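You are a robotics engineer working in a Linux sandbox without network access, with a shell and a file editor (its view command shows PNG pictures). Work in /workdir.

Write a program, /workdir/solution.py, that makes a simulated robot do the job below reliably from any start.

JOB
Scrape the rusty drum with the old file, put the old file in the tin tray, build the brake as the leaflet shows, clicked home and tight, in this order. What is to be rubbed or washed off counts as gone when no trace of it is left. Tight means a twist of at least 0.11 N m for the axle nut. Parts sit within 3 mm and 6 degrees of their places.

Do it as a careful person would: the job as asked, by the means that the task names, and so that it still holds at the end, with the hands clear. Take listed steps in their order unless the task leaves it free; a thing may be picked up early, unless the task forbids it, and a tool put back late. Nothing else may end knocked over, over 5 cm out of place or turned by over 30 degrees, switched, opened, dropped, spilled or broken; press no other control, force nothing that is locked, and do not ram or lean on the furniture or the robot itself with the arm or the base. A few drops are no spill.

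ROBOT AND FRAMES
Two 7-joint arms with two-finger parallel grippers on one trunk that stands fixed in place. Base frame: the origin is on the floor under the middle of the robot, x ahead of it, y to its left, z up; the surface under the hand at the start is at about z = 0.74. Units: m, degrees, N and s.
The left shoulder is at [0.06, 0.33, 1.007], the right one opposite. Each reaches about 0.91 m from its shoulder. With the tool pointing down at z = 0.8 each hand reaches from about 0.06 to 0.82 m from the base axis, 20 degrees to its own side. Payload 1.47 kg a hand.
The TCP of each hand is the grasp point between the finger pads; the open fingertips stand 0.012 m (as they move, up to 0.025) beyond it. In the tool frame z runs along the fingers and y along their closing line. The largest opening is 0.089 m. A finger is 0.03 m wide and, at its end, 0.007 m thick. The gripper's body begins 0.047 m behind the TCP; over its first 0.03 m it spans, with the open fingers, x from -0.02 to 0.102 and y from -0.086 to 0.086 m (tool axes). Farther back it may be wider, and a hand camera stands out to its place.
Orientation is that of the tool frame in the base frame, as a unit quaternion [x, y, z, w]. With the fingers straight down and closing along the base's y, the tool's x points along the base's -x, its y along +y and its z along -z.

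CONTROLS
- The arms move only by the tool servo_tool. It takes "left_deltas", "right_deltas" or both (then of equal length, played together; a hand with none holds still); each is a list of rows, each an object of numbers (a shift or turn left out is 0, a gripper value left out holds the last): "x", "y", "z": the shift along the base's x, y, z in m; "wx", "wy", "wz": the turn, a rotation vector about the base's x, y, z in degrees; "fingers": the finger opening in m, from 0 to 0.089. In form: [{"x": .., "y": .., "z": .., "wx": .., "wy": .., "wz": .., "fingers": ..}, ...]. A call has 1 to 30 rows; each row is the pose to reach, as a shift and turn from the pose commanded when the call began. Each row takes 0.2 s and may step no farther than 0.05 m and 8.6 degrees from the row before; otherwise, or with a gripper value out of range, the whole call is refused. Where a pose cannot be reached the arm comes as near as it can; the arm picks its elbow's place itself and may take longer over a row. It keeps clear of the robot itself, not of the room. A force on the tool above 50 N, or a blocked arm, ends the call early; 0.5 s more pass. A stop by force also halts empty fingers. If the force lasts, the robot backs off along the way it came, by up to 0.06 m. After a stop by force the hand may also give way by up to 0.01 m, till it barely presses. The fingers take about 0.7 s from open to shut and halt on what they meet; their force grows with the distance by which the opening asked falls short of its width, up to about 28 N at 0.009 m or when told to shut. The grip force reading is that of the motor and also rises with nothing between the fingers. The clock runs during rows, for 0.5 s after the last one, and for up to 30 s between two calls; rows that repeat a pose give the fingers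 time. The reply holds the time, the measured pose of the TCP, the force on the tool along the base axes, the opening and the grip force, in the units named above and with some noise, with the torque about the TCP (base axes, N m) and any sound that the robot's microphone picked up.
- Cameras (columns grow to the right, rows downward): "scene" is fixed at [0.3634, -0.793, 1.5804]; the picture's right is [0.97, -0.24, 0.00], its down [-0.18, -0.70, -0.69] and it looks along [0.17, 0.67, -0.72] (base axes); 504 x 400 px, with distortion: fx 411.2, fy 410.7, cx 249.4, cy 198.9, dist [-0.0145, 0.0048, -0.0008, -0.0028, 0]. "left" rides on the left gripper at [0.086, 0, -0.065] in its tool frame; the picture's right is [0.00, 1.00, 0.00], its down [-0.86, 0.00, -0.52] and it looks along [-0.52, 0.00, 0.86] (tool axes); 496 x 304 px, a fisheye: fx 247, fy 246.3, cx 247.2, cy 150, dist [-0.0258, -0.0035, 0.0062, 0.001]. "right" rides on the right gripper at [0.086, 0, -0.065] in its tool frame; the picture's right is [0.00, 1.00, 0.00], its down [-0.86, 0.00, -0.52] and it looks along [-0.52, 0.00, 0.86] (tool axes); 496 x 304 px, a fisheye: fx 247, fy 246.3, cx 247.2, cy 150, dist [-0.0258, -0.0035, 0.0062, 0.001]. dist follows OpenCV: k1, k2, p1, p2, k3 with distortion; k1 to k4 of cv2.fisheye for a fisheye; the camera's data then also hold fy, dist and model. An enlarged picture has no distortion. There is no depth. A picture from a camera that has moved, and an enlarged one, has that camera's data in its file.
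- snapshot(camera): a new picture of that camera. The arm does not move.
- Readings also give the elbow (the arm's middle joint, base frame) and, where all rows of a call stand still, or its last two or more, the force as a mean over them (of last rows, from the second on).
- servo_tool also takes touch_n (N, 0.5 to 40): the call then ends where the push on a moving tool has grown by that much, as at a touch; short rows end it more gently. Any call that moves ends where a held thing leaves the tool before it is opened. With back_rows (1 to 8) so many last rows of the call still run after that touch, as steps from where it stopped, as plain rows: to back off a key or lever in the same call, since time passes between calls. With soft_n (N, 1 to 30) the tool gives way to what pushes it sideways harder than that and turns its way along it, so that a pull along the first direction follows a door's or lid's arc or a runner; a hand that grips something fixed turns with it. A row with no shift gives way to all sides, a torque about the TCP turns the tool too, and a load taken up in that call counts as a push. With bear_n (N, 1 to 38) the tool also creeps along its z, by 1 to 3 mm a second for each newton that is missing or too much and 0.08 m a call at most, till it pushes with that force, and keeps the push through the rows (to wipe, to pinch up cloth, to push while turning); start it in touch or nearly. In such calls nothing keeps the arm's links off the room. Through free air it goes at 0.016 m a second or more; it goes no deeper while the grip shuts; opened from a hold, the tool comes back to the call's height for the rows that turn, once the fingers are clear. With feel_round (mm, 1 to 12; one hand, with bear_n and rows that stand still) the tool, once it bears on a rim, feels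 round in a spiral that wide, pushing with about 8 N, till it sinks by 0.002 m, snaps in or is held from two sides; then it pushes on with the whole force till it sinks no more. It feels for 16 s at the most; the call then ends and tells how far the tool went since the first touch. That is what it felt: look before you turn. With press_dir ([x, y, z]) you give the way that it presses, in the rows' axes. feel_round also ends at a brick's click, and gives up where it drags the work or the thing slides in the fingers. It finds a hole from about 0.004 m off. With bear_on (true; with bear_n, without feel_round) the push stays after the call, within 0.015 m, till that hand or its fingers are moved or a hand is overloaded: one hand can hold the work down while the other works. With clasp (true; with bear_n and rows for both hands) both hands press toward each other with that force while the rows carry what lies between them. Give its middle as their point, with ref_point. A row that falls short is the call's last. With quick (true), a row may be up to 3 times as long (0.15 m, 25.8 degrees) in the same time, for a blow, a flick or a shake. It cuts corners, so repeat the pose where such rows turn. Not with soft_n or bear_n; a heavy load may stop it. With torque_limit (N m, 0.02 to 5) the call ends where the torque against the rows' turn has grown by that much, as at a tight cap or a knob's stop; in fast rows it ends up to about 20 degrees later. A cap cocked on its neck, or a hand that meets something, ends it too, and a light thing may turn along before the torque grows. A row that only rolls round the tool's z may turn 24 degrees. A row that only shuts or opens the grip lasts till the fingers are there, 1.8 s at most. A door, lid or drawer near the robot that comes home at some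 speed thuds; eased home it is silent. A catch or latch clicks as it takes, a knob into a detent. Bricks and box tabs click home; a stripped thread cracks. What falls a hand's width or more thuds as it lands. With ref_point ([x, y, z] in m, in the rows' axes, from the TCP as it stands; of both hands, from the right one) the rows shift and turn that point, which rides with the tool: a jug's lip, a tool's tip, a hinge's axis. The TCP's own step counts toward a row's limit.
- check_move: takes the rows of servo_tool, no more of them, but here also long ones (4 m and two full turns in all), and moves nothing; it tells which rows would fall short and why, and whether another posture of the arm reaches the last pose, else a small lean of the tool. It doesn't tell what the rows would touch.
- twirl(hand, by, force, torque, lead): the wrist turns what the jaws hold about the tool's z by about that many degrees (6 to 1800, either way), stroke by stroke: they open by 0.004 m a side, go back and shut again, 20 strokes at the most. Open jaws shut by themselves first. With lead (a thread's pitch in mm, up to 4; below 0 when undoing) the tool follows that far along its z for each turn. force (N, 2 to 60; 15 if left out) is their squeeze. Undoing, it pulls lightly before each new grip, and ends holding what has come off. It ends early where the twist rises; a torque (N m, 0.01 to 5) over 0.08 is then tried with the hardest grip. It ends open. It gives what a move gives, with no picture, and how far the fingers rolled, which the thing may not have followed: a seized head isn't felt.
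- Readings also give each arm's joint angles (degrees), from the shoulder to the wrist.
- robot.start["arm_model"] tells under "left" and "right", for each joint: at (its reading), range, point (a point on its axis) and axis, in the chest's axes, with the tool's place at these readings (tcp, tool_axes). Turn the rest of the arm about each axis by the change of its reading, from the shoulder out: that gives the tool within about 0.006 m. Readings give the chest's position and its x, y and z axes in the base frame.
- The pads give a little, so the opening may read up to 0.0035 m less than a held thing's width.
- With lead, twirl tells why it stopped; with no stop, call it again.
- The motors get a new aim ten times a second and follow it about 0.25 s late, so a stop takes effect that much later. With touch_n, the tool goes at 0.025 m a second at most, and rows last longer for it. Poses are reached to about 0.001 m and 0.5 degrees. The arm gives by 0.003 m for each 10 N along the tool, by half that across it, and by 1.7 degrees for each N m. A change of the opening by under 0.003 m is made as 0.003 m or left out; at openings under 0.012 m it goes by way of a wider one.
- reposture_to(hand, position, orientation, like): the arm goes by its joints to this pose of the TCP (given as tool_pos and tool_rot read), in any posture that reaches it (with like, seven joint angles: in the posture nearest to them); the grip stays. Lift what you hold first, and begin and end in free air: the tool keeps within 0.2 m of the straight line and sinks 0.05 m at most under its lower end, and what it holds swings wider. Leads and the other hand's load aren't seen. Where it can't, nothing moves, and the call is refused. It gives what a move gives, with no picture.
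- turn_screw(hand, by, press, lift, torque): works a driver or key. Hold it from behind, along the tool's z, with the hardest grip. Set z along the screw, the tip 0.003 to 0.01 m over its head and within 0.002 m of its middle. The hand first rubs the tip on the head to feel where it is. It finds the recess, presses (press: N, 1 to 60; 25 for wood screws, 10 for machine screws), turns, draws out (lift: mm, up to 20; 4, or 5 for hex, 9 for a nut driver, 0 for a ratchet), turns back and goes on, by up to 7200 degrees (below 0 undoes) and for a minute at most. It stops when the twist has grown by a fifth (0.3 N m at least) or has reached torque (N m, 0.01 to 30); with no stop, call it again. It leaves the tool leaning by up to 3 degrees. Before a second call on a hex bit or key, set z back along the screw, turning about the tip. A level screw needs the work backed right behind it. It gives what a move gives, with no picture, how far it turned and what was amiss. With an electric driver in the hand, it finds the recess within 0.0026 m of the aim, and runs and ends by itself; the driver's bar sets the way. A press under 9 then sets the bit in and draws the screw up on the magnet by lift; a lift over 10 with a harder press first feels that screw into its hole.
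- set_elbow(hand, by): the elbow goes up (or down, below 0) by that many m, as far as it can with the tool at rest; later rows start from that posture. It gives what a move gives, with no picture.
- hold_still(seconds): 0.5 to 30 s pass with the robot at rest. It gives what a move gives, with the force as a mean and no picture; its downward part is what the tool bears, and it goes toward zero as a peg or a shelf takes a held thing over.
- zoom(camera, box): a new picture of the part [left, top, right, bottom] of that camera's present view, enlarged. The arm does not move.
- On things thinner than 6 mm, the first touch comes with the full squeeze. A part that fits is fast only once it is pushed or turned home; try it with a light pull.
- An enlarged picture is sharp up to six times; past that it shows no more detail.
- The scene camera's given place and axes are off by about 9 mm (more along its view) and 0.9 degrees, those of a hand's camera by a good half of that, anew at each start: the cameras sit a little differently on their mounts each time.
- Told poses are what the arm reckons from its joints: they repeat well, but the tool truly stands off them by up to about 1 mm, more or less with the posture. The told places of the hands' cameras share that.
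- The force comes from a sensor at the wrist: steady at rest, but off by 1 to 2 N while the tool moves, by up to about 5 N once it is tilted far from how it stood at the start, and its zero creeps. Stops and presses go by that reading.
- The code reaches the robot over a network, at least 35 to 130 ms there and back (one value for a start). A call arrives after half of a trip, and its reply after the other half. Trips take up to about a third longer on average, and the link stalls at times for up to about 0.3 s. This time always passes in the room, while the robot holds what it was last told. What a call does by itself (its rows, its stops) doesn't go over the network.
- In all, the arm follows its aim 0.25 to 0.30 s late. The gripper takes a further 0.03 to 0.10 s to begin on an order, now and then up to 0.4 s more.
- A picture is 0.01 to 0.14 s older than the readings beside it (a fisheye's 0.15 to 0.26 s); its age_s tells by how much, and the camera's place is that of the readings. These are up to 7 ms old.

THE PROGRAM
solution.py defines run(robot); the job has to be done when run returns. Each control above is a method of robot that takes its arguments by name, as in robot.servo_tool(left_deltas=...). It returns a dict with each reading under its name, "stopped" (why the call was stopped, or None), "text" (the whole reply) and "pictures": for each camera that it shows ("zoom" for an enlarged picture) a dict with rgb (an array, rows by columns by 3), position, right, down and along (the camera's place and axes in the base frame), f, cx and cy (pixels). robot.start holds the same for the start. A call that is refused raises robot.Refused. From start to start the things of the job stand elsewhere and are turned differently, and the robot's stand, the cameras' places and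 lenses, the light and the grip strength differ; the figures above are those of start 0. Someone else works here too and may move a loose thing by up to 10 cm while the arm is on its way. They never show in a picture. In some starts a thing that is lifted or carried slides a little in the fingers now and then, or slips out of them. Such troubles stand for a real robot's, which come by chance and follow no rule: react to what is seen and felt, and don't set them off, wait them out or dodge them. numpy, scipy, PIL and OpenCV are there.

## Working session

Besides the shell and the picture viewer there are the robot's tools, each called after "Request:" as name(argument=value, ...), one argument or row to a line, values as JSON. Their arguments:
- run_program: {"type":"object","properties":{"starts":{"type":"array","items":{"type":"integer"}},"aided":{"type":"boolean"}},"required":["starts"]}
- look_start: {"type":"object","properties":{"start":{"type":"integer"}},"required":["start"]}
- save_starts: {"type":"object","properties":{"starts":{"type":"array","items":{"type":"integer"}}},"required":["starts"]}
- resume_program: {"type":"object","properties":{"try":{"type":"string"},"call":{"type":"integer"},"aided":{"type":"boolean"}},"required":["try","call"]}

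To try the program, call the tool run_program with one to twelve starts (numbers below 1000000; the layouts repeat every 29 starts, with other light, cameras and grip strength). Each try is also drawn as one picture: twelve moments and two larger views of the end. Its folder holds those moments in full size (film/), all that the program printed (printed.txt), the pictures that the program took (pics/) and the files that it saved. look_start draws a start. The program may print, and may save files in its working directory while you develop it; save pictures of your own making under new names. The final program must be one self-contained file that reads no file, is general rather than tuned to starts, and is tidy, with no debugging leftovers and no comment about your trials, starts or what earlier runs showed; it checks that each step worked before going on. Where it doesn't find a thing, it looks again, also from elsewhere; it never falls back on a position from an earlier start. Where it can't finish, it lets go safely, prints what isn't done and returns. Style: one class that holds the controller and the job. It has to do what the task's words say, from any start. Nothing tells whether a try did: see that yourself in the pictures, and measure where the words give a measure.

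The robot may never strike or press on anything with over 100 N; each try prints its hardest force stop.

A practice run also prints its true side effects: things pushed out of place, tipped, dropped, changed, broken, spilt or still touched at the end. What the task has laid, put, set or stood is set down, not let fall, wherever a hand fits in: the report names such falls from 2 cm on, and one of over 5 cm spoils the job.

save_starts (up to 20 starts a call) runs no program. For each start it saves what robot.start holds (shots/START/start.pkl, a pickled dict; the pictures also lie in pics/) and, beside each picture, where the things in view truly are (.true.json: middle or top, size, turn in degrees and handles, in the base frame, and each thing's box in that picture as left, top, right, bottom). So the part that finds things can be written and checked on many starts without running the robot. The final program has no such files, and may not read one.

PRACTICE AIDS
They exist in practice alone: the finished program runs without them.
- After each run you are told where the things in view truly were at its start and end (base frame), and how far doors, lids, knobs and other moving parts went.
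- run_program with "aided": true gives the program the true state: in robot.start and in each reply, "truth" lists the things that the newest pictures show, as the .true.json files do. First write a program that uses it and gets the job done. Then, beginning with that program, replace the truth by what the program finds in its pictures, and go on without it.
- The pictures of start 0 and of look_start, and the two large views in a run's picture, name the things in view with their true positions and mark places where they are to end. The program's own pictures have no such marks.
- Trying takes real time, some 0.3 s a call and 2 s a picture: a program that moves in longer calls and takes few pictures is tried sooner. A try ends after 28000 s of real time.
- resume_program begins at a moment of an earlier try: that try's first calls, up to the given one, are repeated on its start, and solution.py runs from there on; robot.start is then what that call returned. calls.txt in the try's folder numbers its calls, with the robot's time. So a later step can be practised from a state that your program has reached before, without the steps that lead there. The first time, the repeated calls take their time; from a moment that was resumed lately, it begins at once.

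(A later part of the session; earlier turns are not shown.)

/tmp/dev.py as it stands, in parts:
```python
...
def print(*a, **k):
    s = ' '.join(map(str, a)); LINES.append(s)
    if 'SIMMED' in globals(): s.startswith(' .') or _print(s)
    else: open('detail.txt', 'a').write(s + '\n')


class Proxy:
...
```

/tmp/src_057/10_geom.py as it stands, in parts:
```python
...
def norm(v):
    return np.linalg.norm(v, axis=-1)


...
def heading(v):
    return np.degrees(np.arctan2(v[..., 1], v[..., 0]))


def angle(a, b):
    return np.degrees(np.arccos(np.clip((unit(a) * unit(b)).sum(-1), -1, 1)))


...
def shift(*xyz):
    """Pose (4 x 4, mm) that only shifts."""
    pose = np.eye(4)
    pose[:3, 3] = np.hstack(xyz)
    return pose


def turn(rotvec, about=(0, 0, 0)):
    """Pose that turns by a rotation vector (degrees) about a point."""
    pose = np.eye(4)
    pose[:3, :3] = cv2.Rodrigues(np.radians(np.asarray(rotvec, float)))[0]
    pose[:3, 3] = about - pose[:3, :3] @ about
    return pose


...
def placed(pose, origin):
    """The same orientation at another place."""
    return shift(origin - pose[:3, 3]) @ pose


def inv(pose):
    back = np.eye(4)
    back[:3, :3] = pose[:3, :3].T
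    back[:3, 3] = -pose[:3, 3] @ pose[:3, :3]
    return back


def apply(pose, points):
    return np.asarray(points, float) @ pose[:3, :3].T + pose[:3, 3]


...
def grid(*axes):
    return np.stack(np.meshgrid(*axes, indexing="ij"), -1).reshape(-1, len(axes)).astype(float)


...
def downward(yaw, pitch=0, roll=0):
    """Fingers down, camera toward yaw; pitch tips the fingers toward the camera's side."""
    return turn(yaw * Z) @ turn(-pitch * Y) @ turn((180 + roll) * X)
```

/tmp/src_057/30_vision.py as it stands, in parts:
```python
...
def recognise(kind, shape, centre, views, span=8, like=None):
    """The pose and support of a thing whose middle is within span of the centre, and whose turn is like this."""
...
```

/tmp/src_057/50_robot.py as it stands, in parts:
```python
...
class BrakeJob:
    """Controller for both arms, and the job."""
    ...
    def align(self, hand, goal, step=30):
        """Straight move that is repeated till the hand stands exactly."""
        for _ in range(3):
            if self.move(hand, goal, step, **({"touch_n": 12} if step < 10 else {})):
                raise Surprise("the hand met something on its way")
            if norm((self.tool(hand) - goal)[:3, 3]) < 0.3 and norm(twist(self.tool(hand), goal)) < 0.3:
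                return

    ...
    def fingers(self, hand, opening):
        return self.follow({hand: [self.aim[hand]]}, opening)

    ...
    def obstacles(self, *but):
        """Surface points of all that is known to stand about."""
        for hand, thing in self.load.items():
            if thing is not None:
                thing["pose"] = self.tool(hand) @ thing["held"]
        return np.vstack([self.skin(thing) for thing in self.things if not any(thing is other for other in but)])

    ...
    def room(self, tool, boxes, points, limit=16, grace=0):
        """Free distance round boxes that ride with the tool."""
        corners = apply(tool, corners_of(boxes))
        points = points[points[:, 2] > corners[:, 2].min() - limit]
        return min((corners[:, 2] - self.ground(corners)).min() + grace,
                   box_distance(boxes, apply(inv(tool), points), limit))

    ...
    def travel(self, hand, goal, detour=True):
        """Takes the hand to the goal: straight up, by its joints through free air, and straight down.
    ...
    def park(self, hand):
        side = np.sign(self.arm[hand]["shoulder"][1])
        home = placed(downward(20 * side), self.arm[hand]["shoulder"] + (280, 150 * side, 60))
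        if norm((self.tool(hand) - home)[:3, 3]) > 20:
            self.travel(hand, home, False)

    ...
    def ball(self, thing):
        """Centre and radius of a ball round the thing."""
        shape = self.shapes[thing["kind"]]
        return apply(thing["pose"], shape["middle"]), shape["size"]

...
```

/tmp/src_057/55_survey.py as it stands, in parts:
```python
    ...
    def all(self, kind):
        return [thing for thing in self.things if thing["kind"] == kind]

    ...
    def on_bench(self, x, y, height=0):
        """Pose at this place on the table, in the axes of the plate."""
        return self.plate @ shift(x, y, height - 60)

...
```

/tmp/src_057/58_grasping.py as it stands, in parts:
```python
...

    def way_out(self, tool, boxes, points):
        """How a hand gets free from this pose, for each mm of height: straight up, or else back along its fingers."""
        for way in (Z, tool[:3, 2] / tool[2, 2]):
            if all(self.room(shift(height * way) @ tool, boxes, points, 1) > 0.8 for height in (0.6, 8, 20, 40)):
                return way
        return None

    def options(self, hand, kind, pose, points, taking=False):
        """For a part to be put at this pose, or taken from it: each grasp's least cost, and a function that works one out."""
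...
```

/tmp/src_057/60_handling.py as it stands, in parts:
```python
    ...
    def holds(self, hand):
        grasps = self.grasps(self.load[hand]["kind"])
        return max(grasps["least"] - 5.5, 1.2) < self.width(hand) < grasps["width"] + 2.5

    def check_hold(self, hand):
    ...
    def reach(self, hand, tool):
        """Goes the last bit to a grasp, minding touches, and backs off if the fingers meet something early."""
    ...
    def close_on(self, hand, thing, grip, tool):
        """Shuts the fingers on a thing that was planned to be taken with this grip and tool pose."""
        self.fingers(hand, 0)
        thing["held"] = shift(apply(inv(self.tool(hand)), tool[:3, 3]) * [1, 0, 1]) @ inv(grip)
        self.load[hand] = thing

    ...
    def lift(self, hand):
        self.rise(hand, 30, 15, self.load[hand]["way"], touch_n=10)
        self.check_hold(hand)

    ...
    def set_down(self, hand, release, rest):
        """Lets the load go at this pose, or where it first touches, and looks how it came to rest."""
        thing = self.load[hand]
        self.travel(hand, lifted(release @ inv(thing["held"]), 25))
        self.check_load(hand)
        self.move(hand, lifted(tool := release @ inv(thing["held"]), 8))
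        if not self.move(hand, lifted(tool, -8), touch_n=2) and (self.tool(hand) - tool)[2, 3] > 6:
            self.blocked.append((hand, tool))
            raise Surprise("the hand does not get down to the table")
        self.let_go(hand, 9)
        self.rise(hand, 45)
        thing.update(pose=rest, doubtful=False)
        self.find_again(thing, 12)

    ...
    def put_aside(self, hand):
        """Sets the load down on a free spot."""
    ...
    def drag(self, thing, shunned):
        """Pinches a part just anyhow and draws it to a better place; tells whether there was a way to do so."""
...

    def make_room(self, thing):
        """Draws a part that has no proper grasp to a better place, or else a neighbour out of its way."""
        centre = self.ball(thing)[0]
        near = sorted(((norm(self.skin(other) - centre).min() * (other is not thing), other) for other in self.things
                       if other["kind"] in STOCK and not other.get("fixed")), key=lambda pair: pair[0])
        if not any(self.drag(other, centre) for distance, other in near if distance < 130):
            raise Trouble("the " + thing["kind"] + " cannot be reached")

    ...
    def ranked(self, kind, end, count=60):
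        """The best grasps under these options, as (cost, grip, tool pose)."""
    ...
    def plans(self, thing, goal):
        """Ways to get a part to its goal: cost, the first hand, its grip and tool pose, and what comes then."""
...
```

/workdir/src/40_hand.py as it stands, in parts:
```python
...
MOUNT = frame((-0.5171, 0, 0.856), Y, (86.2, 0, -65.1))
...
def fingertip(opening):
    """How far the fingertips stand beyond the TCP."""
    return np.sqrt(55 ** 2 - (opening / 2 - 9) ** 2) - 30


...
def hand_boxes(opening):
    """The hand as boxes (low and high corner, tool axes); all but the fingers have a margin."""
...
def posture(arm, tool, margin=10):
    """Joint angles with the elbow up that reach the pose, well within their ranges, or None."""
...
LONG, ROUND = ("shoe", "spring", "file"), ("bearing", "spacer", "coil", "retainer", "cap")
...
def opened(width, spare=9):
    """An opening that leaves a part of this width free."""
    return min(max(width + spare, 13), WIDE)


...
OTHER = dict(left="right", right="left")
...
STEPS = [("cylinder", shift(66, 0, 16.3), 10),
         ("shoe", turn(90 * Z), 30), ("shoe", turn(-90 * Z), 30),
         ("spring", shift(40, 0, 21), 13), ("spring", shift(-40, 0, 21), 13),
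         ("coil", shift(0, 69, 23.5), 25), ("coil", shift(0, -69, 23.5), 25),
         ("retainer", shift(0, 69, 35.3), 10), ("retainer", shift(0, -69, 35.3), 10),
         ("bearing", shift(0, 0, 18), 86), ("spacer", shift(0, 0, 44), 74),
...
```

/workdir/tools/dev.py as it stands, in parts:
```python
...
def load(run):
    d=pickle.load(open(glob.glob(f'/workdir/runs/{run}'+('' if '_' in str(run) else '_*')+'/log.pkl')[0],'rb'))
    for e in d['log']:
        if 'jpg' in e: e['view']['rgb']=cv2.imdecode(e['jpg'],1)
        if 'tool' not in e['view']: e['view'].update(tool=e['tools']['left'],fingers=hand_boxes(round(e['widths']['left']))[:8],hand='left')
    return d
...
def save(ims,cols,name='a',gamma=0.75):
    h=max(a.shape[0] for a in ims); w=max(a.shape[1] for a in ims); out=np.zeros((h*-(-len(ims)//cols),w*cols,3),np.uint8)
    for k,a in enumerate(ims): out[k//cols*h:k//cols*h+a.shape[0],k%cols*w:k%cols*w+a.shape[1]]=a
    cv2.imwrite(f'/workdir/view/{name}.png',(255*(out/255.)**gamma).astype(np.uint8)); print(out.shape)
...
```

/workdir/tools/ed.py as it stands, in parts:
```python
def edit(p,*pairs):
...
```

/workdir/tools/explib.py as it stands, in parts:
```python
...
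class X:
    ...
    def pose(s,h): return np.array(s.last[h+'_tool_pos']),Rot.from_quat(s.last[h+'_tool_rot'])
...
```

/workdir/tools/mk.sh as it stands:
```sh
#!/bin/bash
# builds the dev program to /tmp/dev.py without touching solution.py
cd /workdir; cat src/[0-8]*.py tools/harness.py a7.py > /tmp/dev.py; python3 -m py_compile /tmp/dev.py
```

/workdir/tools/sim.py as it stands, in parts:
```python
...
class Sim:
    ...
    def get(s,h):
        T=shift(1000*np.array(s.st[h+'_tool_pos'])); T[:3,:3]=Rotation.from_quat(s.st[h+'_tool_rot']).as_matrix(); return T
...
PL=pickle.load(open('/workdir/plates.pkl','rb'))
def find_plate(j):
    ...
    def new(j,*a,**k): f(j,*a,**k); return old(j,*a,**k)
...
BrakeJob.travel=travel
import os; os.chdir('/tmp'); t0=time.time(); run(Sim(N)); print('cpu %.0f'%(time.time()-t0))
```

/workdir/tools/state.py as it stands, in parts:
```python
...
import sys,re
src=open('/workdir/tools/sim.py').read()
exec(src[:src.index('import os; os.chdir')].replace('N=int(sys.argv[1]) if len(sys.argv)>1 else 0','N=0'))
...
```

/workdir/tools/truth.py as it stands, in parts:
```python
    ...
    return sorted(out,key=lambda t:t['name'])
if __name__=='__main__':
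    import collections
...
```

```bash
cd /workdir && tools/mk.sh >/dev/null 2>&1; cat runs/058_start161/pics/1233_zoom.json; echo; grep -n "def recognise" -A32 src/30_vision.py; python3 - <<'E'
from PIL import Image
ims=[Image.open(p).convert('RGB').resize((520,520)) for p in ('runs/058_start161/pics/1233_zoom.png','runs/058_start161/pics/1238_zoom.png','runs/058_start173/pics/1824_zoom.png','runs/058_start173/pics/1829_zoom.png')]
o=Image.new('RGB',(1040,1040))
for i,m in enumerate(ims): o.paste(m,(520*(i%2),520*(i//2)))
o.save('view/a.png')
E
sed -n 1,60p tools/sim.py
```

```text
{"position": [0.6614, -0.0953, 0.9829], "right": [0.3595, -0.9331, 0.0011], "down": [-0.9046, -0.3482, 0.2457], "along": [-0.2288, -0.0894, -0.9693], "f": 512.2, "cx": 262.6, "cy": 331.0, "age_s": 0.19}
242:def recognise(kind, shape, centre, views, span=8, like=None):
243-    """The pose and support of a thing whose middle is within span of the centre, and whose turn is like this."""
244-    poses, steps = attitudes(kind)
245-    if like is not None and kind in ("shoe", "file"):
246-        along = int(kind == "shoe")
247-        poses = [pose for pose in poses if angle(pose[:3, along], like[:3, along]) < (17 if along else 9)]
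248-    slack = np.clip(shape["radius"] / 11, 1.3, 4)
249-    reach = spaced(-span, span, 1.3 * slack)
250-    poses = [found for side in (-1, 0, 1) for found in search(
251-        shape, [placed(pose, centre) @ shift(-shape["middle"]) for pose in poses if round(0.7 * pose[2, 2]) == side],
252-        grid(reach, reach, reach[1:-1]), views, slack, 3 - abs(side))]
253-    return sharpen(shape, poses, steps, views, slack)
254-
255-
256-def locate(shape, pose, views, spans, swing):
257-    """The pose and support of a big thing that stands level, within these spans (x, y) and swing of this pose."""
258-    slack = np.clip(max(spans) / 15, 2, 6)
259-    yaws, places = np.unique(spaced(-swing, swing, 0.6 * slack)), grid(*(spaced(-s, s, slack) for s in spans), [0])
260-    return sharpen(shape, search(shape, [pose @ turn(yaw * Z) for yaw in yaws], places, views, slack, 3),
261-                   np.array([0, 0, 0.7 * slack * bool(swing)]), views, slack)
262-
263-
264-def tints(view):
265-    """Redness, yellowness and brightness of each pixel (as logarithms) against its wide surroundings."""
266-    if "tints" not in view:
267-        red, green, blue = np.moveaxis(np.log(cv2.GaussianBlur(view["rgb"].astype(np.float32), (0, 0), 0.8) + 6), -1, 0)
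268-        tint = np.dstack([red - green, (red + green) / 2 - blue, green])
269-        usual = median_filter(cv2.resize(tint, (62, 62), interpolation=cv2.INTER_AREA), (17, 17, 1), mode="reflect")
270-        view["tints"] = tint - cv2.resize(usual, tint.shape[1::-1])
271-    return view["tints"]
272-
273-
274-def ramp(values, low, high):
"kinematic stand-in for the robot: catches coding and planning errors before a real try"
import sys, os, pickle, numpy as np
from scipy.spatial.transform import Rotation
g={'__name__':'sol','SIMMED':1}; exec(compile(open('/tmp/dev.py').read(),'/tmp/dev.py','exec'),g); globals().update({k:v for k,v in g.items() if not k.startswith('__')})
class Sim:
    class Refused(Exception): pass
    def __init__(s,n):
        s.start=pickle.load(open(f'/workdir/shots/{n}/start.pkl','rb')); s.st={k:v for k,v in s.start.items() if k not in('pictures','arm_model')}; s.st['text']=''
        sys.path.insert(0,'/workdir/tools'); from truth import truth; s.start['truth']=s.st['truth']=truth(n)
        s.arm={h:make_arm(s.start['arm_model'][h],shift(0,0,1007)) for h in('left','right')}
    def get(s,h):
        T=shift(1000*np.array(s.st[h+'_tool_pos'])); T[:3,:3]=Rotation.from_quat(s.st[h+'_tool_rot']).as_matrix(); return T
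    def put(s,h,T):
        s.st[h+'_tool_pos']=(T[:3,3]/1000).tolist(); s.st[h+'_tool_rot']=Rotation.from_matrix(T[:3,:3]).as_quat().tolist(); q=posture(s.arm[h],T,0)
        if q is None: print('SIM: unreachable',h,T[:3,3])
        else: s.st[h+'_joint angles']=q.tolist()
    def servo_tool(s,**kw):
        for h in s.arm:
            rows=kw.get(h+'_deltas')
            if rows:
                assert len(rows)<=30; T=s.get(h); last=T
                for r in rows:
                    N=placed(turn([r.get(k,0) for k in('wx','wy','wz')])@T,T[:3,3]+1000*np.array([r.get(k,0) for k in 'xyz']))
                    assert norm((N-last)[:3,3])<50 and norm(twist(last,N))<8.6,'row too long'; last=N
                    if 'fingers' in r: s.st[h+'_grip_width']=r['fingers']
                s.put(h,last); s.st['time']+=0.2*len(rows)+0.5
        return dict(s.st)
    def reposture_to(s,hand,position,orientation,like):
        T=shift(1000*np.array(position)); T[:3,:3]=Rotation.from_quat(orientation).as_matrix(); s.put(hand,T); s.st['time']+=3; return dict(s.st)
    def hold_still(s,seconds): s.st['time']+=seconds; return dict(s.st)
    def twirl(s,**kw): return dict(s.st)
    def check_move(s,**kw): return dict(s.st)
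    def zoom(s,camera,box): return dict(pictures=dict(zoom=dict(rgb=np.zeros((496,496,3),np.uint8),f=800,cx=248,cy=248)))

N=int(sys.argv[1]) if len(sys.argv)>1 else 0
KIND={'axle nut':'nut','bearing spacer':'spacer','grease cap':'cap','hold-down spring':'coil','new brake shoe':'shoe','return spring':'spring','spring retainer':'retainer','wheel bearing':'bearing','wheel cylinder':'cylinder','old file':'file','rusty drum':'drum','tin tray':'tray','tray':'tray'}
PL=pickle.load(open('/workdir/plates.pkl','rb'))
def find_plate(j):
    rng=np.random.default_rng(N); j.plate=shift(*PL[N][0],800); j.table=740.
    j.things=[dict(kind='plate',pose=j.plate,fixed=True),dict(kind='block',pose=j.on_bench(-196,-59),fixed=True),dict(kind='board',pose=j.on_bench(-20,385),fixed=True),dict(kind='leaflet',pose=j.on_bench(*PL[N][1][:2])@turn(PL[N][1][2]*Z))]
    j.board=j.things[2]['pose']
    for t in j.robot.truth:
        k=KIND.get(t['name'])
        if not k: continue
        c=1000*np.array(t.get('centre',t.get('top'))); R=turn(t['yaw']*Z); up=c[2]-j.ground(c[None])[0]
        if k=='drum': R=R@turn(45*Z)@turn(180*X)
        if k in('spring','cylinder'): R=R@turn(90*Z)@turn((rng.choice([90,-90]) if k=='spring' else 0 if up>12.5 and rng.random()<.7 else rng.choice([86,-86,150]))*Y)
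        if k in('nut','cap') and 'ODD' in os.environ: R=R@turn(rng.choice([0,180])*X)
        if k=='spacer' and up<15 or k=='coil' and 'ODD' in os.environ and rng.random()<.5 or k=='cap' and up>22: R=R@turn(90*Y)
        sk=apply(R,j.shapes[k]['skin']); lo,hi=j.shapes[k]['skin'].min(0),j.shapes[k]['skin'].max(0)
        p=c-apply(R,(lo+hi)/2); p[2]=(j.ground(c[None])[0] if k not in('file','drum','tray','shoe') else 740)-sk[:,2].min(); j.things.append(dict(kind=k,pose=placed(R,p)))
    for k in j.missing(): j.things.append(dict(kind=k,pose=j.on_bench(rng.uniform(0,100),rng.uniform(540,600),-j.shapes[k]['skin'][:,2].min())))
BrakeJob.find_plate=find_plate; BrakeJob.survey=lambda j:None
BrakeJob.check_carried=lambda j,d:None
BrakeJob.glance=lambda j,h,t,*a,**k:(t['pose'],0.9)
def examine(j,t,*a):
    n=len(j.views(j.ball(t)[0],max(42,j.ball(t)[1]+14)))
    if n<2: print('SIM: few views',t['kind'],n)
    return True
BrakeJob.examine=examine
```

View /workdir/view/a.png

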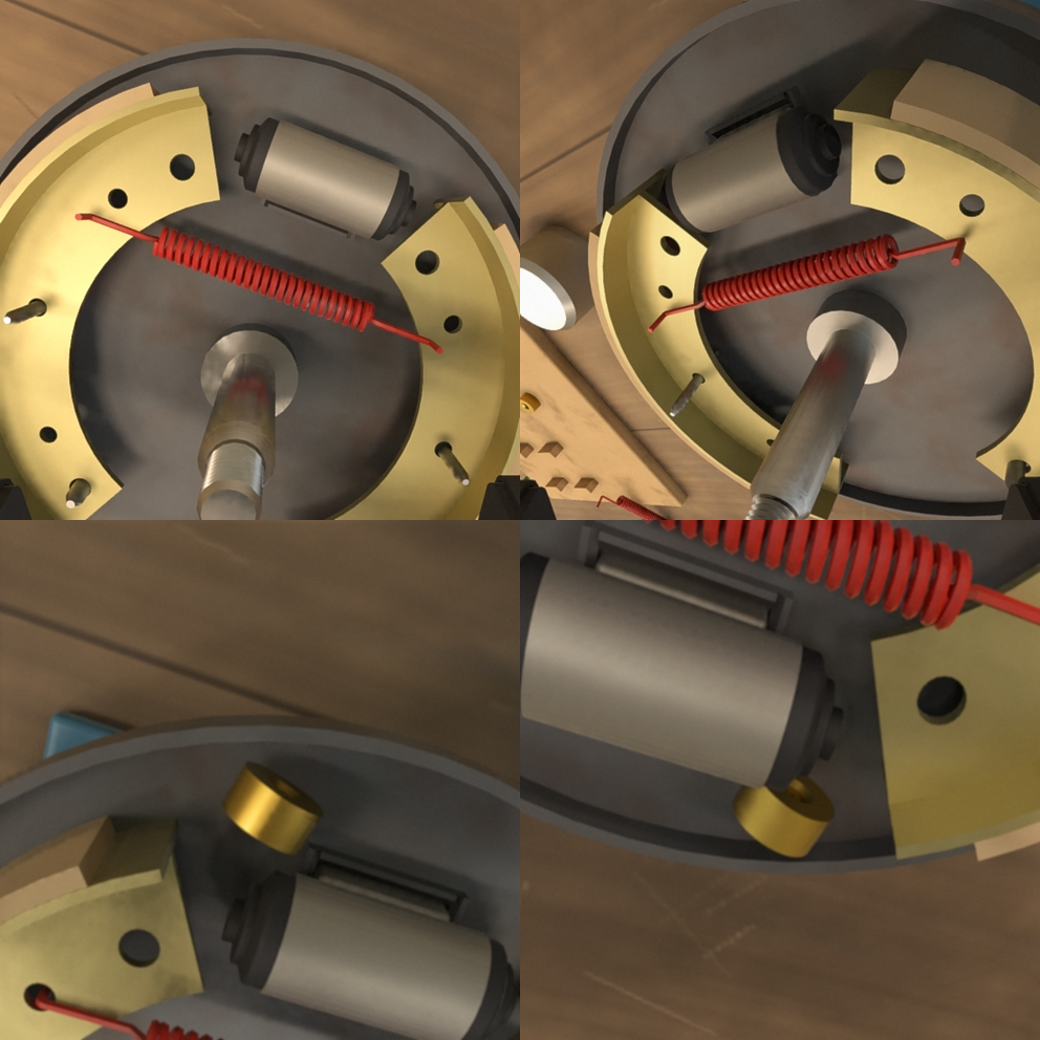

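```bash
cd /workdir && cat > /tmp/t160.py <<'E'
import sys,json,time
src=open('/workdir/tools/sim.py').read()
exec(src[:src.index('import os; os.chdir')].replace('N=int(sys.argv[1]) if len(sys.argv)>1 else 0','N=5'))
def view(run,n):
    c=json.load(open(f'/workdir/runs/{run}/pics/{n}_zoom.json')); im=cv2.imread(f'/workdir/runs/{run}/pics/{n}_zoom.png')[...,::-1].copy()
    P=np.eye(4); P[:3,:3]=np.array([c['right'],c['down'],c['along']]).T; P[:3,3]=1000*np.array(c['position'])
    return dict(rgb=im,pose=P,f=c['f'],c=np.array([c['cx'],c['cy']]),tool=P@inv(MOUNT),fingers=np.zeros((0,2,3)),hand='right',screens=[])
def setup(n,steps,at=None):
    global N; N=n
    if at is not None: PL[n]=(at,)+tuple(PL[n][1:])
    j=BrakeJob(Proxy(Sim(n))); j.find_plate()
    j.all('file')[0].update(pose=j.all('tray')[0]['pose']@shift(0,0,16),fixed=True)
    j.all('drum')[0]['pose']=j.on_bench(10,-400)
    for k,place,*_ in STEPS[:steps]:
        t=next(t for t in j.all(k) if not t.get('fixed')); t.update(pose=j.plate@place,fixed=True)
    return j
def loose(j,k): return next(t for t in j.all(k) if not t.get('fixed'))
if __name__=='__main__' or 1:
  if sys.argv[1:]==['rec']:
    print([p[0] for p in (PL.values() if isinstance(PL,dict) else PL)])
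    j=setup(16,3)
    vs=[view('058_start161',n) for n in (1233,1238)]
    p,b=recognise('spring',j.shapes['spring'],j.plate[:3,3]+(32,6,20),vs,12); print(np.round(inv(j.plate)@p,2),b)
    vs=[view('058_start173',n) for n in (1824,1829)]
    p,b=recognise('retainer',j.shapes['retainer'],np.array([613+86,-10+25,808.]),vs,14); print(np.round(inv(shift(613,-10,800))@p,2),b)
E
sed -i 's/^if __name__==.*/if 1:/' /tmp/t160.py; time python3 /tmp/t160.py rec
```

```text
[(np.float64(613.9), np.float64(-60.6)), (np.float64(612.4), np.float64(39.7)), (np.float64(561.9), np.float64(-59.6)), (np.float64(613.9), np.float64(-60.4)), (np.float64(513.0), np.float64(-59.5)), (np.float64(613.5), np.float64(-110.2)), (np.float64(513.2), np.float64(40.1)), (np.float64(562.4), np.float64(39.1)), (np.float64(612.9), np.float64(-60.2)), (np.float64(664.2), np.float64(90.9)), (np.float64(562.8), np.float64(-110.5)), array([613.,  40.]), array([513.,  40.]), array([613., -60.]), array([563., -10.]), array([513., -60.]), array([ 613., -110.]), array([513.,  40.]), array([ 563., -110.]), array([ 563., -110.])]
[[-1.  -0.  -0.  27. ]
 [-0.   1.   0.  12.9]
 [ 0.   0.  -1.   8.2]
 [ 0.   0.   0.   1. ]] 0.692054046315838
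[[-0.  -0.2 -1.  84.2]
 [ 0.3 -0.9  0.2 22.7]
 [-0.9 -0.3  0.1  4. ]
 [ 0.   0.   0.   1. ]] 0.5047380544306046
real	0m9.257s
user	0m9.062s
sys	0m0.300s
```

```bash
cd /workdir && cat > /tmp/t161.py <<'E'
exec(open('/tmp/t160.py').read())
j=setup(16,3); t=loose(j,'spring'); goal=j.plate@STEPS[3][1]
for x,y,z,roll in [(36.5,6,18,90),(36.5,6,17,90),(32,6,18,90),(27,6,18,90),(27,12.9,8.2,180),(32,6,17,60),(32,6,15,120),(24,0,18,-90),(44,0,18,90),(30,0,5,90),(22,0,5,90)]:
    t['pose']=j.plate@shift(x,y,z)@turn(roll*Y); t0=time.time()
    pts=j.obstacles(t)
    n=[len(j.ranked('spring',j.options(h,'spring',t['pose'],pts,True),10)) for h in j.arm]
    pl=list(j.plans(t,goal))
    print(x,y,z,roll,'takes',n,'plans',len(pl),[round(p[0],1) for p in pl][:3],'%.0f s'%(time.time()-t0),flush=True)
E
time python3 /tmp/t161.py
```

```text
36.5 6 18 90 takes [0, 0] plans 1 [np.float64(10.7)] 15 s
36.5 6 17 90 takes [0, 0] plans 0 [] 6 s
32 6 18 90 takes [0, 0] plans 9 [np.float64(40.2), np.float64(40.2), np.float64(40.2)] 7 s
27 6 18 90 takes [0, 0] plans 16 [np.float64(42.0), np.float64(39.8), np.float64(39.8)] 8 s
27 12.9 8.2 180 takes [0, 0] plans 0 [] 11 s
32 6 17 60 takes [0, 0] plans 29 [np.float64(39.6), np.float64(39.5), np.float64(39.5)] 12 s
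32 6 15 120 takes [0, 0] plans 0 [] 7 s
24 0 18 -90 takes [0, 0] plans 18 [np.float64(39.7), np.float64(39.8), np.float64(39.8)] 9 s
44 0 18 90 takes [0, 0] plans 0 [] 6 s
30 0 5 90 takes [0, 0] plans 0 [] 11 s
22 0 5 90 takes [0, 0] plans 0 [] 11 s
real	1m41.501s
user	1m41.473s
sys	0m0.198s
```

```bash
cd /workdir && sed -n 190,241p src/30_vision.py; sed -n 52,92p src/50_robot.py; grep -n "def downward" -A8 src/*.py
```

```text
        return [(view, carried(own, edges)) for view, edges in zip(looks, shown)]

    numbers = np.zeros(12)
    for span in (30, 12, 6):
        (looks, own), seen = posed(numbers), []
        for view in looks:
            steps = np.linspace(-span, span, 25)
            near = search(shape, [own], grid(steps, steps, 0.6 * steps[::4]), [view], 1 + span / 8, 1)[0]
            near = search(shape, [near @ turn(a * Z) for a in steps], grid(*[(-1, 0, 1)] * 3), [view], 1.5, 1)[0]
            seen.append(apply(inv(view["pose"]) @ fit(shape, near, [view], (5, 5, 5, 1, 1, 2), 0.01)[0], marks))
        numbers = least_squares(misses, numbers, loss="soft_l1", f_scale=0.3).x
    looks, own = posed(numbers)
    shown = [showing(shape, own, view) for view in looks]
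    numbers = settle(model, numbers, MOUNT_SPREAD, (1.0, 0.7, 0.5, 0.35))
    return nudged(mount, numbers), nudged(pose, numbers[6:]), np.mean([support(*pair).mean() for pair in model(numbers)])


def attitudes(kind):
    """A coarse set of the ways in which a thing can lie, and how far apart they are in slope, roll and yaw."""
    if kind in ("cylinder", "spring", "shoe", "file"):
        yaws, steps, slopes, rolls = dict(
            cylinder=(180, (25, 36, 18), (0, 25, -25), range(0, 360, 36)),
            spring=(180, (8, 60, 6), (0, 8, -8), (0, 90, 180, 270)),
            shoe=(360, (8, 14, 8), (0, 8, -8), (0, 14, -14, 90, -90)),
            file=(360, (45, 4, 4), (0, 45, 90, 135), (0, 4, -4)))[kind]
        angles = grid(np.arange(0, yaws, steps[2]), slopes, rolls)
    else:
        steps, tilts = (20, 20, 50), range(0, 181 if kind in ("cap", "nut") else 91, 18)
        angles = [(yaw, 0, tilt) for tilt in tilts
                  for yaw in np.linspace(0, 360, 1 + int(19 * np.sin(np.radians(tilt))), endpoint=False)]
    return [turn(yaw * Z) @ turn(slope * X) @ turn(roll * Y) @ turn(spin * Z) for yaw, slope, roll in angles
            for spin in ((0, 30) if kind == "nut" else (0,))], np.array(steps)


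def sharpen(shape, poses, steps, views, slack):
    """The best of some coarse poses, made exact, and its support; steps tells how far off their turn may be."""
    middle, free = shape["middle"], np.any(steps[:2])
    for share in (0.4, 0.15):
        slack = max(0.8, 0.6 * slack)
        spins, near = np.unique(grid(*[(-share, 0, share)] * 3) * steps, axis=0), np.arange(-2, 3) * slack
        poses = [search(shape, [pose @ turn(spin, middle) for spin in spins], grid(near, near, near if free else [0]),
                        views, slack, 1)[0] for pose in poses]
    pose, shares = max((fit(shape, pose, views, FREE if free else STANDING) for pose in poses),
                       key=lambda found: (found[1] - 0.4).sum())
    if free and abs(pose[2, 2]) > 0.8:
        level = frame(pose[2, 2] * Z, pose[:3, 0], apply(pose, middle)) @ shift(-middle)
        level, borne = fit(shape, level, views, LEVEL)
        if borne.mean() > shares.mean() - 0.07:
            return level, borne.mean()
    return pose, shares.mean()


            raise Surprise("a thing slipped out of the fingers")
        return stopped

    def rest(self, seconds=0.5):
        self.call("hold_still", seconds=seconds)

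    # ------------------------------------------------------------ moving

    def follow(self, paths, opening=None, **options):
        """Plays a list of poses for each hand in paths, going on from the poses last aimed at."""
        length = max(map(len, paths.values()))
        for first in range(0, length, 30):
            rows = {}
            for hand, path in paths.items():
                aim, rows[hand + "_deltas"] = self.aim[hand], []
                for pose in path[first:first + 30]:
                    row = dict(zip(("x", "y", "z", "wx", "wy", "wz"),
                                   np.r_[(pose - aim)[:3, 3] / 1000, twist(aim, pose)].tolist()))
                    rows[hand + "_deltas"].append(row if opening is None else dict(row, fingers=opening / 1000))
                    self.aim[hand] = pose
            stopped = self.call("servo_tool", **rows, **options)
            if stopped or "bear_n" in options:
                self.aim.update({hand: self.tool(hand) for hand in paths})
            if stopped:
                return stopped
        return None

    def move(self, hand, goal, step=45, opening=None, **options):
        """Straight move of a free hand, measured from where it truly stands."""
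        self.aim[hand] = self.tool(hand)
        return self.follow({hand: between(self.aim[hand], goal, step) + [goal]}, opening, **options)

    def align(self, hand, goal, step=30):
        """Straight move that is repeated till the hand stands exactly."""
        for _ in range(3):
            if self.move(hand, goal, step, **({"touch_n": 12} if step < 10 else {})):
                raise Surprise("the hand met something on its way")
            if norm((self.tool(hand) - goal)[:3, 3]) < 0.3 and norm(twist(self.tool(hand), goal)) < 0.3:
                return

    def rise(self, hand, height, step=20, way=Z, **options):
src/10_geom.py:94:def downward(yaw, pitch=0, roll=0):
src/10_geom.py-95-    """Fingers down, camera toward yaw; pitch tips the fingers toward the camera's side."""
src/10_geom.py-96-    return turn(yaw * Z) @ turn(-pitch * Y) @ turn((180 + roll) * X)
```

```bash
cd /workdir && grep -n "load\[.*\] *=\|load\.update\|close_on\|holds(" src/*.py; cat > /tmp/e59.py <<'E'
exec(open('/workdir/tools/ed.py').read())
edit('src/60_handling.py',
('''        grasps = self.grasps(self.load[hand]["kind"])
        return max(grasps["least"] - 5.5, 1.2) < self.width(hand) < grasps["width"] + 2.5
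''','''        thing = self.load[hand]
        return max(thing["least"] - 5.5, 1.2) < self.width(hand) < self.grasps(thing["kind"])["width"] + 2.5
'''),
('''        thing["held"] = shift(apply(inv(self.tool(hand)), tool[:3, 3]) * [1, 0, 1]) @ inv(grip)
''','''        thing.update(held=shift(apply(inv(self.tool(hand)), tool[:3, 3]) * [1, 0, 1]) @ inv(grip),
                     least=self.grasps(thing["kind"])["least"])
'''),
('''    def make_room(self, thing):
        """Draws a part that has no proper grasp to a better place, or else a neighbour out of its way."""
        centre = self.ball(thing)[0]
''','''    def tight_pinches(self, thing):
        """Ways to hold a part by any corner of the pads, as (cost, hand, tool pose, width), the best first."""
        skin, (centre, size), pose = self.skin(thing), self.ball(thing), thing["pose"]
        axis = pose[:3, 1] if thing["kind"] in LONG or abs(pose[2, 2]) > 0.7 else pose[:3, 2]
        widest, found = self.grasps(thing["kind"])["width"] + 2, []
        places = np.array([centre + along * size * axis for along in (0, 0.35, -0.35, 0.7, -0.7)[:5 if size > 30 else 1]])
        skin = skin[::len(skin) // 500 + 1]
        for yaw, pitch, roll in grid(np.arange(0, 360, 15), (-35, -20, -10, 0, 10, 20, 35, 50), (0, -8, 8, -18, 18)):
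            tips = downward(heading(axis) + yaw, pitch, roll)
            corners = places[:, None] + grid(np.arange(-12, 13, 4), [0], (0, 2, 4.5)) @ tips[:3, :3].T
            corners = corners.reshape(-1, 3)
            x, y, z = np.moveaxis((skin - corners[:, None]) @ tips[:3, :3], -1, 0)
            under, beside = ((np.abs(x) < 14 + more) & (z < more - 0.7) & (z > -40) for more in (0, 3))
            low, high, lower, higher = (np.where(mask, side * y, -99).max(1) for mask in (under, beside) for side in (-1, 1))
            widths, slope = low + high, lower + higher - low - high
            costs = widths / 4 + 3 * slope + 12 / np.sqrt(under.sum(1) + 1) + abs(roll) / 12
            for i in np.nonzero((under.sum(1) > 8) & (widths < widest) & (slope < 1.2))[0]:
                found.append((costs[i], placed(tips, corners[i]) @ shift(0, (high[i] - low[i]) / 2, -fingertip(widths[i])), widths[i]))
        tools = np.array([tool for _, tool, _ in found]).reshape(-1, 4, 4)
        return sorted(((cost + effort, hand, tool, width) for hand in self.arm
                       for effort, (cost, tool, width) in zip(self.effort(hand, tools), found) if np.isfinite(effort)),
                      key=lambda option: option[0])

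    def pluck(self, thing):
        """Lifts a hemmed-in part out with barely open fingers and puts it aside; tells whether there was a way to do so."""
        points = self.obstacles(thing)
        points = points[norm(points - self.ball(thing)[0]) < 330]
        close, everything = points[norm(points - self.ball(thing)[0]) < self.ball(thing)[1] + 25], np.vstack([points, self.skin(thing)])
        for _, hand, tool, width in self.tight_pinches(thing):
            boxes = hand_boxes(opening := round(opened(width, 4)))
            if self.room(tool, boxes[:8], close, 1) < 0.5 or (way := self.way_out(tool, boxes, everything)) is None \\
                    or any(posture(self.arm[hand], shift(height * way) @ tool) is None for height in (0, 30)):
                continue
            self.park(OTHER[hand])
            self.fingers(hand, opening)
            self.travel(hand, shift(25 * way) @ tool)
            self.align(hand, shift(25 * way) @ tool)
            self.reach(hand, tool)
            self.close_on(hand, thing, inv(thing["pose"]) @ tool, tool)
            thing.update(least=width, way=way)
            self.lift(hand)
            self.put_aside(hand)
            return True
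        return False

    def make_room(self, thing):
        """Brings a part that has no proper grasp to a better place, or else draws a neighbour out of its way."""
        centre = self.ball(thing)[0]
        if centre[2] > self.plate[2, 3] and self.pluck(thing):
            return
'''),
('''        if not any(self.drag(other, centre) for distance, other in near if distance < 130):
''','''        if not any(self.drag(other, centre) for distance, other in near if distance < 130) and not self.pluck(thing):
'''))
E
python3 /tmp/e59.py && tools/mk.sh && cat > /tmp/t162.py <<'E'
exec(open('/tmp/t160.py').read())
part=int(sys.argv[1])
def first(j,thing):
    points = j.obstacles(thing); c,s=j.ball(thing)
    points = points[norm(points - c) < 330]
    close, everything = points[norm(points - c) < s + 25], np.vstack([points, j.skin(thing)])
    t0=time.time(); P=j.tight_pinches(thing); t1=time.time()
    for k,(cost, hand, tool, width) in enumerate(P):
        boxes = hand_boxes(opening := round(opened(width, 4)))
        if j.room(tool, boxes[:8], close, 1) < 0.5 or (way := j.way_out(tool, boxes, everything)) is None \
                or any(posture(j.arm[hand], shift(height * way) @ tool) is None for height in (0, 30)):
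            continue
        return 'OK #%d/%d cost %.1f %s w %.1f lean %.0f room %.1f  %.0f+%.0f s'%(k,len(P),cost,hand,width,angle(tool[:3,2],-Z),j.room(tool,boxes,everything),t1-t0,time.time()-t1)
    return 'none of %d  %.0f+%.0f s'%(len(P),t1-t0,time.time()-t1)
if part==0:
  j=setup(16,3); t=loose(j,'spring')
  for x,y,z,roll in [(36.5,6,17,90),(27,12.9,8.2,180),(32,6,15,120),(44,0,18,90),(30,0,5,90)]:
    t['pose']=j.plate@shift(x,y,z)@turn(roll*Y); print('spring',x,y,z,roll,first(j,t),flush=True)
if part==1:
  j=setup(14,7,(613,-10)); t=loose(j,'retainer')
  for x,y,z,tilt,yaw in [(86,25,8,90,-12),(86,25,8,90,-35),(88,23,8,90,15),(86,25,8,90,60),(87,22,4,0,0),(88,0,4,0,0),(25,25,4,0,0),(0,35,4,0,0),(-66,0,4,0,0),(66,22+6,25,90,0),(25,68,21,0,0),(94.5,0,8,90,0),(0,94.5,8,90,90)]:
    t['pose']=j.plate@shift(x,y,z)@turn(yaw*Z)@turn(tilt*Y); print('retainer',x,y,z,tilt,yaw,first(j,t),flush=True)
E
(timeout 150 python3 /tmp/t162.py 0 > /tmp/o0.txt 2>&1 &) ; timeout 150 python3 /tmp/t162.py 1; cat /tmp/o0.txt
```

```text
src/60_handling.py:10:    def holds(self, hand):
src/60_handling.py:15:        if not self.holds(hand):
src/60_handling.py:27:    def close_on(self, hand, thing, grip, tool):
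src/60_handling.py:31:        self.load[hand] = thing
src/60_handling.py:34:        thing, self.load[hand] = self.load[hand], None
src/60_handling.py:57:        self.close_on(hand, thing, grip, tool)
src/60_handling.py:246:        self.load[giver] = None
src/60_handling.py:247:        self.close_on(taker, thing, grip, tool)
src/70_brake.py:181:        self.load[hand], nut["pose"] = None, goal
src/70_brake.py:202:            if thing is not None and not self.holds(hand):
src/70_brake.py:203:                self.load[hand] = None
retainer 86 25 8 90 -12 OK #2142/16899 cost 6.2 left w 17.2 lean 10 room 1.7  1+1 s
retainer 86 25 8 90 -35 OK #96/17019 cost 4.3 right w 8.0 lean 10 room 1.0  0+0 s
retainer 88 23 8 90 15 OK #1151/16662 cost 5.9 left w 17.2 lean 10 room 1.4  1+0 s
retainer 86 25 8 90 60 none of 16961  1+7 s
retainer 87 22 4 0 0 none of 18470  0+8 s
retainer 88 0 4 0 0 none of 18276  0+10 s
retainer 25 25 4 0 0 none of 26723  1+10 s
retainer 0 35 4 0 0 OK #443/29411 cost 5.3 right w 15.7 lean 0 room 1.0  1+0 s
retainer -66 0 4 0 0 OK #752/35414 cost 5.4 right w 16.0 lean 0 room 0.9  1+0 s
retainer 66 28 25 90 0 OK #67/19152 cost 3.6 left w 8.0 lean 10 room 0.9  1+0 s
retainer 25 68 21 0 0 OK #14025/25903 cost 7.9 left w 16.2 lean 8 room 0.9  1+6 s
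retainer 94.5 0 8 90 0 OK #576/15830 cost 5.5 right w 15.7 lean 10 room 1.5  1+0 s
retainer 0 94.5 8 90 90 OK #2990/25936 cost 5.9 left w 15.7 lean 0 room 1.0  1+2 s
spring 36.5 6 17 90 OK #327/8903 cost 4.2 right w 9.2 lean 20 room 1.2  9+0 s
spring 27 12.9 8.2 180 OK #3284/8153 cost 6.4 right w 3.3 lean 21 room 1.7  1+2 s
spring 32 6 15 120 OK #376/7828 cost 4.3 right w 9.1 lean 20 room 0.9  1+0 s
spring 44 0 18 90 OK #7868/8581 cost 9.5 left w 8.7 lean 27 room 0.6  1+4 s
spring 30 0 5 90 none of 9246  1+9 s
```

```bash
cd /workdir && cat > /tmp/e60.py <<'E'
exec(open('/workdir/tools/ed.py').read())
s=open('/workdir/src/60_handling.py').read()
a=s.index('    def tight_pinches'); b=s.index('    def make_room')
s=s[:a]+'''    def tight_pinches(self, thing):
        """Ways to hold a part by any corner of the pads, as (hand, tool pose, width), the best first."""
        skin, (centre, size), pose = self.skin(thing), self.ball(thing), thing["pose"]
        axis = pose[:3, 1] if thing["kind"] in LONG or abs(pose[2, 2]) > 0.7 else pose[:3, 2]
        places = centre + size * axis * grid((0, 0.35, -0.35, 0.7, -0.7)[:5 if size > 30 else 1])
        offsets = grid(np.arange(-16, 17, 4 if size > 30 else 2), [0], (0, 1.5, 3, 4.5))
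        skin, widest, found = skin[::len(skin) // 500 + 1], self.grasps(thing["kind"])["width"] + 2, []
        for yaw, pitch, roll in grid(np.arange(0, 360, 15), (-35, -27, -19, -10, 0, 10, 19, 27, 35, 50), (0, -8, 8, -18, 18)):
            tips = downward(heading(axis) + yaw, pitch, roll)
            ends = (places[:, None] + apply(tips, offsets)).reshape(-1, 3)
            x, y, z = np.moveaxis((skin - ends[:, None]) @ tips[:3, :3], -1, 0)
            under, beside = ((np.abs(x) < 14.3 + more) & (z < more - 0.7) & (z > -40) for more in (0, 3))
            low, high, lower, higher = (np.where(mask, side * y, -99).max(1) for mask in (under, beside) for side in (-1, 1))
            widths, slopes, counts = low + high, lower + higher - low - high, under.sum(1)
            found += [(widths[i] / 4 + 3 * slopes[i] + 12 / np.sqrt(counts[i]) + abs(roll) / 12, widths[i],
                       placed(tips, ends[i]) @ shift(0, (high[i] - low[i]) / 2, -fingertip(widths[i])))
                      for i in np.flatnonzero((counts > 8) & (widths < widest) & (slopes < 1.2))]
        costs, widths, tools = map(np.array, zip(*found))
        hands, costs = list(self.arm), costs + [self.effort(hand, tools) for hand in self.arm]
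        return [(hands[costs[:, i].argmin()], tools[i], widths[i])
                for i in np.argsort(costs.min(0))[:np.isfinite(costs.min(0)).sum()]]

    def roomiest_pinch(self, thing):
        """The first tight pinch with a millimetre to spare, else the one with most room: hand, tool pose, width and way out."""
        (centre, size), points, best, least = self.ball(thing), self.obstacles(thing), None, -1
        close, points = (points[norm(points - centre) < reach] for reach in (size + 25, 330))
        for hand, tool, width in self.tight_pinches(thing):
            boxes = hand_boxes(round(opened(width, 4)))
            if self.room(tool, boxes[:8], close, 1) > least and (room := self.room(tool, boxes, points, 1)) > least \\
                    and (way := self.way_out(tool, boxes, np.vstack([points, self.skin(thing)]), room - 0.3)) is not None \\
                    and all(posture(self.arm[hand], shift(height * way) @ tool) is not None for height in (0, 30)):
                best, least = (hand, tool, width, way), room + 0.1
                if least > 1:
                    break
        return best

    def pluck(self, thing):
        """Lifts a hemmed-in part out with barely open fingers and puts it aside; tells whether there was a way to do so."""
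        if (pinch := self.roomiest_pinch(thing)) is None:
            return False
        hand, tool, width, way = pinch
        self.park(OTHER[hand])
        self.fingers(hand, round(opened(width, 4)))
        self.travel(hand, shift(30 * way) @ tool)
        self.align(hand, shift(30 * way) @ tool)
        self.reach(hand, tool)
        self.close_on(hand, thing, inv(thing["pose"]) @ tool, tool)
        thing.update(least=width, way=way)
        self.lift(hand)
        self.put_aside(hand)
        return True

'''+s[b:]
open('/workdir/src/60_handling.py','w').write(s)
edit('src/58_grasping.py',('def way_out(self, tool, boxes, points):','def way_out(self, tool, boxes, points, least=0.8):'),
('boxes, points, 1) > 0.8 for height in (0.6, 8, 20, 40))','boxes, points, 1) > least for height in (0.6, 8, 20, 40))'))
E
python3 /tmp/e60.py && tools/mk.sh && grep -n "def grid" -A4 src/10_geom.py && cat > /tmp/t162.py <<'E'
exec(open('/tmp/t160.py').read())
part=int(sys.argv[1])
def first(j,thing):
    t0=time.time(); p=j.roomiest_pinch(thing)
    if p is None: return 'none %.0f s'%(time.time()-t0)
    hand,tool,width,way=p
    return 'OK %s w %.1f lean %.0f room %.1f way %s %.0f s'%(hand,width,angle(tool[:3,2],-Z),j.room(tool,hand_boxes(round(opened(width,4))),j.obstacles(thing)),np.round(way,1),time.time()-t0)
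if part==0:
  j=setup(14,7,(613,-10)); t=loose(j,'retainer')
  for x,y,z,tilt,yaw in [(87,22,4,0,0),(88,0,4,0,0),(25,25,4,0,0),(0,55,4,0,0)]:
    t['pose']=j.plate@shift(x,y,z)@turn(yaw*Z)@turn(tilt*Y); print('retainer',x,y,z,tilt,yaw,first(j,t),flush=True)
if part==1:
  j=setup(14,7,(613,-10)); t=loose(j,'retainer')
  for x,y,z,tilt,yaw in [(86,25,8,90,-12),(86,25,8,90,-35),(86,25,8,90,60)]:
    t['pose']=j.plate@shift(x,y,z)@turn(yaw*Z)@turn(tilt*Y); print('retainer',x,y,z,tilt,yaw,first(j,t),flush=True)
  j=setup(16,3); t=loose(j,'spring')
  for x,y,z,roll in [(36.5,6,17,90),(30,0,5,90)]:
    t['pose']=j.plate@shift(x,y,z)@turn(roll*Y); print('spring',x,y,z,roll,first(j,t),flush=True)
E
(timeout 100 python3 /tmp/t162.py 0 > /tmp/o0.txt 2>&1 &) ; timeout 100 python3 /tmp/t162.py 1; cat /tmp/o0.txt
```

```text
86:def grid(*axes):
87-    return np.stack(np.meshgrid(*axes, indexing="ij"), -1).reshape(-1, len(axes)).astype(float)
88-
89-
90-def spaced(low, high, step):
retainer 86 25 8 90 -12 OK left w 17.2 lean 10 room 1.7 way [0. 0. 1.] 4 s
retainer 86 25 8 90 -35 OK right w 8.0 lean 19 room 1.1 way [0. 0. 1.] 2 s
retainer 86 25 8 90 60 OK left w 14.2 lean 10 room 1.7 way [0. 0. 1.] 7 s
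spring 36.5 6 17 90 OK right w 9.2 lean 19 room 1.0 way [0. 0. 1.] 12 s
spring 30 0 5 90 OK left w 9.3 lean 36 room 1.4 way [0. 0. 1.] 12 s
```

```bash
cd /workdir && cat > /tmp/t163.py <<'E'
exec(open('/tmp/t160.py').read())
def flow(j,t,goal):
    t0=time.time()
    try:
        j.make_room(t); print('  ->',np.round(j.ball(t)[0]),'tilt %.0f'%angle(t['pose'][:3,2],Z),'plans',len(list(j.plans(t,goal))),'%.0f s'%(time.time()-t0),flush=True)
    except Exception as e:
        import traceback; traceback.print_exc()
BrakeJob.holds=lambda j,h:True
j=setup(14,7,(613,-10)); t=loose(j,'retainer')
for x,y,z,tilt,yaw in [(86,25,8,90,-12),(86,25,8,90,-35)]:
    t['pose']=j.plate@shift(x,y,z)@turn(yaw*Z)@turn(tilt*Y); flow(j,t,j.plate@STEPS[7][1])
j=setup(16,3); t=loose(j,'spring')
for x,y,z,roll in [(36.5,6,17,90)]:
    t['pose']=j.plate@shift(x,y,z)@turn(roll*Y); flow(j,t,j.plate@STEPS[3][1])
E
timeout 100 python3 /tmp/t163.py; cat /tmp/o0.txt
```

```text
#23 t30 set down left [557.6 217.3 842.6] F [0. 0. 0.] w 25.0
  -> [553. 200. 744.] tilt 0 plans 2 6 s
#47 t65 set down right [ 339.9 -480.1 1066.9] F [0. 0. 0.] w 25.0
  -> [423.  30. 748.] tilt 90 plans 2 10 s
#23 t32 set down right [ 339.7 -480.  1067. ] F [0. 0. 0.] w 18.6
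  -> [423.  30. 744.] tilt 90 plans 17 18 s
```

```bash
cd /workdir && cat > /tmp/t164.py <<'E'
exec(open('/tmp/t160.py').read())
j=setup(14,7,(613,-10)); t=loose(j,'retainer')
t['pose']=j.plate@shift(87,22,4); t0=time.time(); P=j.tight_pinches(t); print(len(P),time.time()-t0)
c,s=j.ball(t); pts=j.obstacles(t); close=pts[norm(pts-c)<s+25]; pts=pts[norm(pts-c)<330]; print(len(close),len(pts))
t0=time.time(); r=np.array([j.room(tool,hand_boxes(round(opened(w,4)))[:8],close,1) for h,tool,w in P[::10]]); print(time.time()-t0,np.histogram(r,[-9,-2,-1,-.5,0,.5,.99,2])[0])
Q=[p for p,x in zip(P[::10],r) if x>-1]; t0=time.time(); r=np.array([j.room(tool,hand_boxes(round(opened(w,4))),pts,1) for h,tool,w in Q]); print(time.time()-t0,np.histogram(r,[-9,-2,-1,-.5,0,.5,.99,2])[0])
E
timeout 100 python3 /tmp/t164.py; cat /tmp/o0.txt
```

```text
46773 2.3402554988861084
1494 34389
2.158987283706665 [4644   19    7    2    6    0    0]
0.07051634788513184 [3 0 1 1 0 0 0]
```

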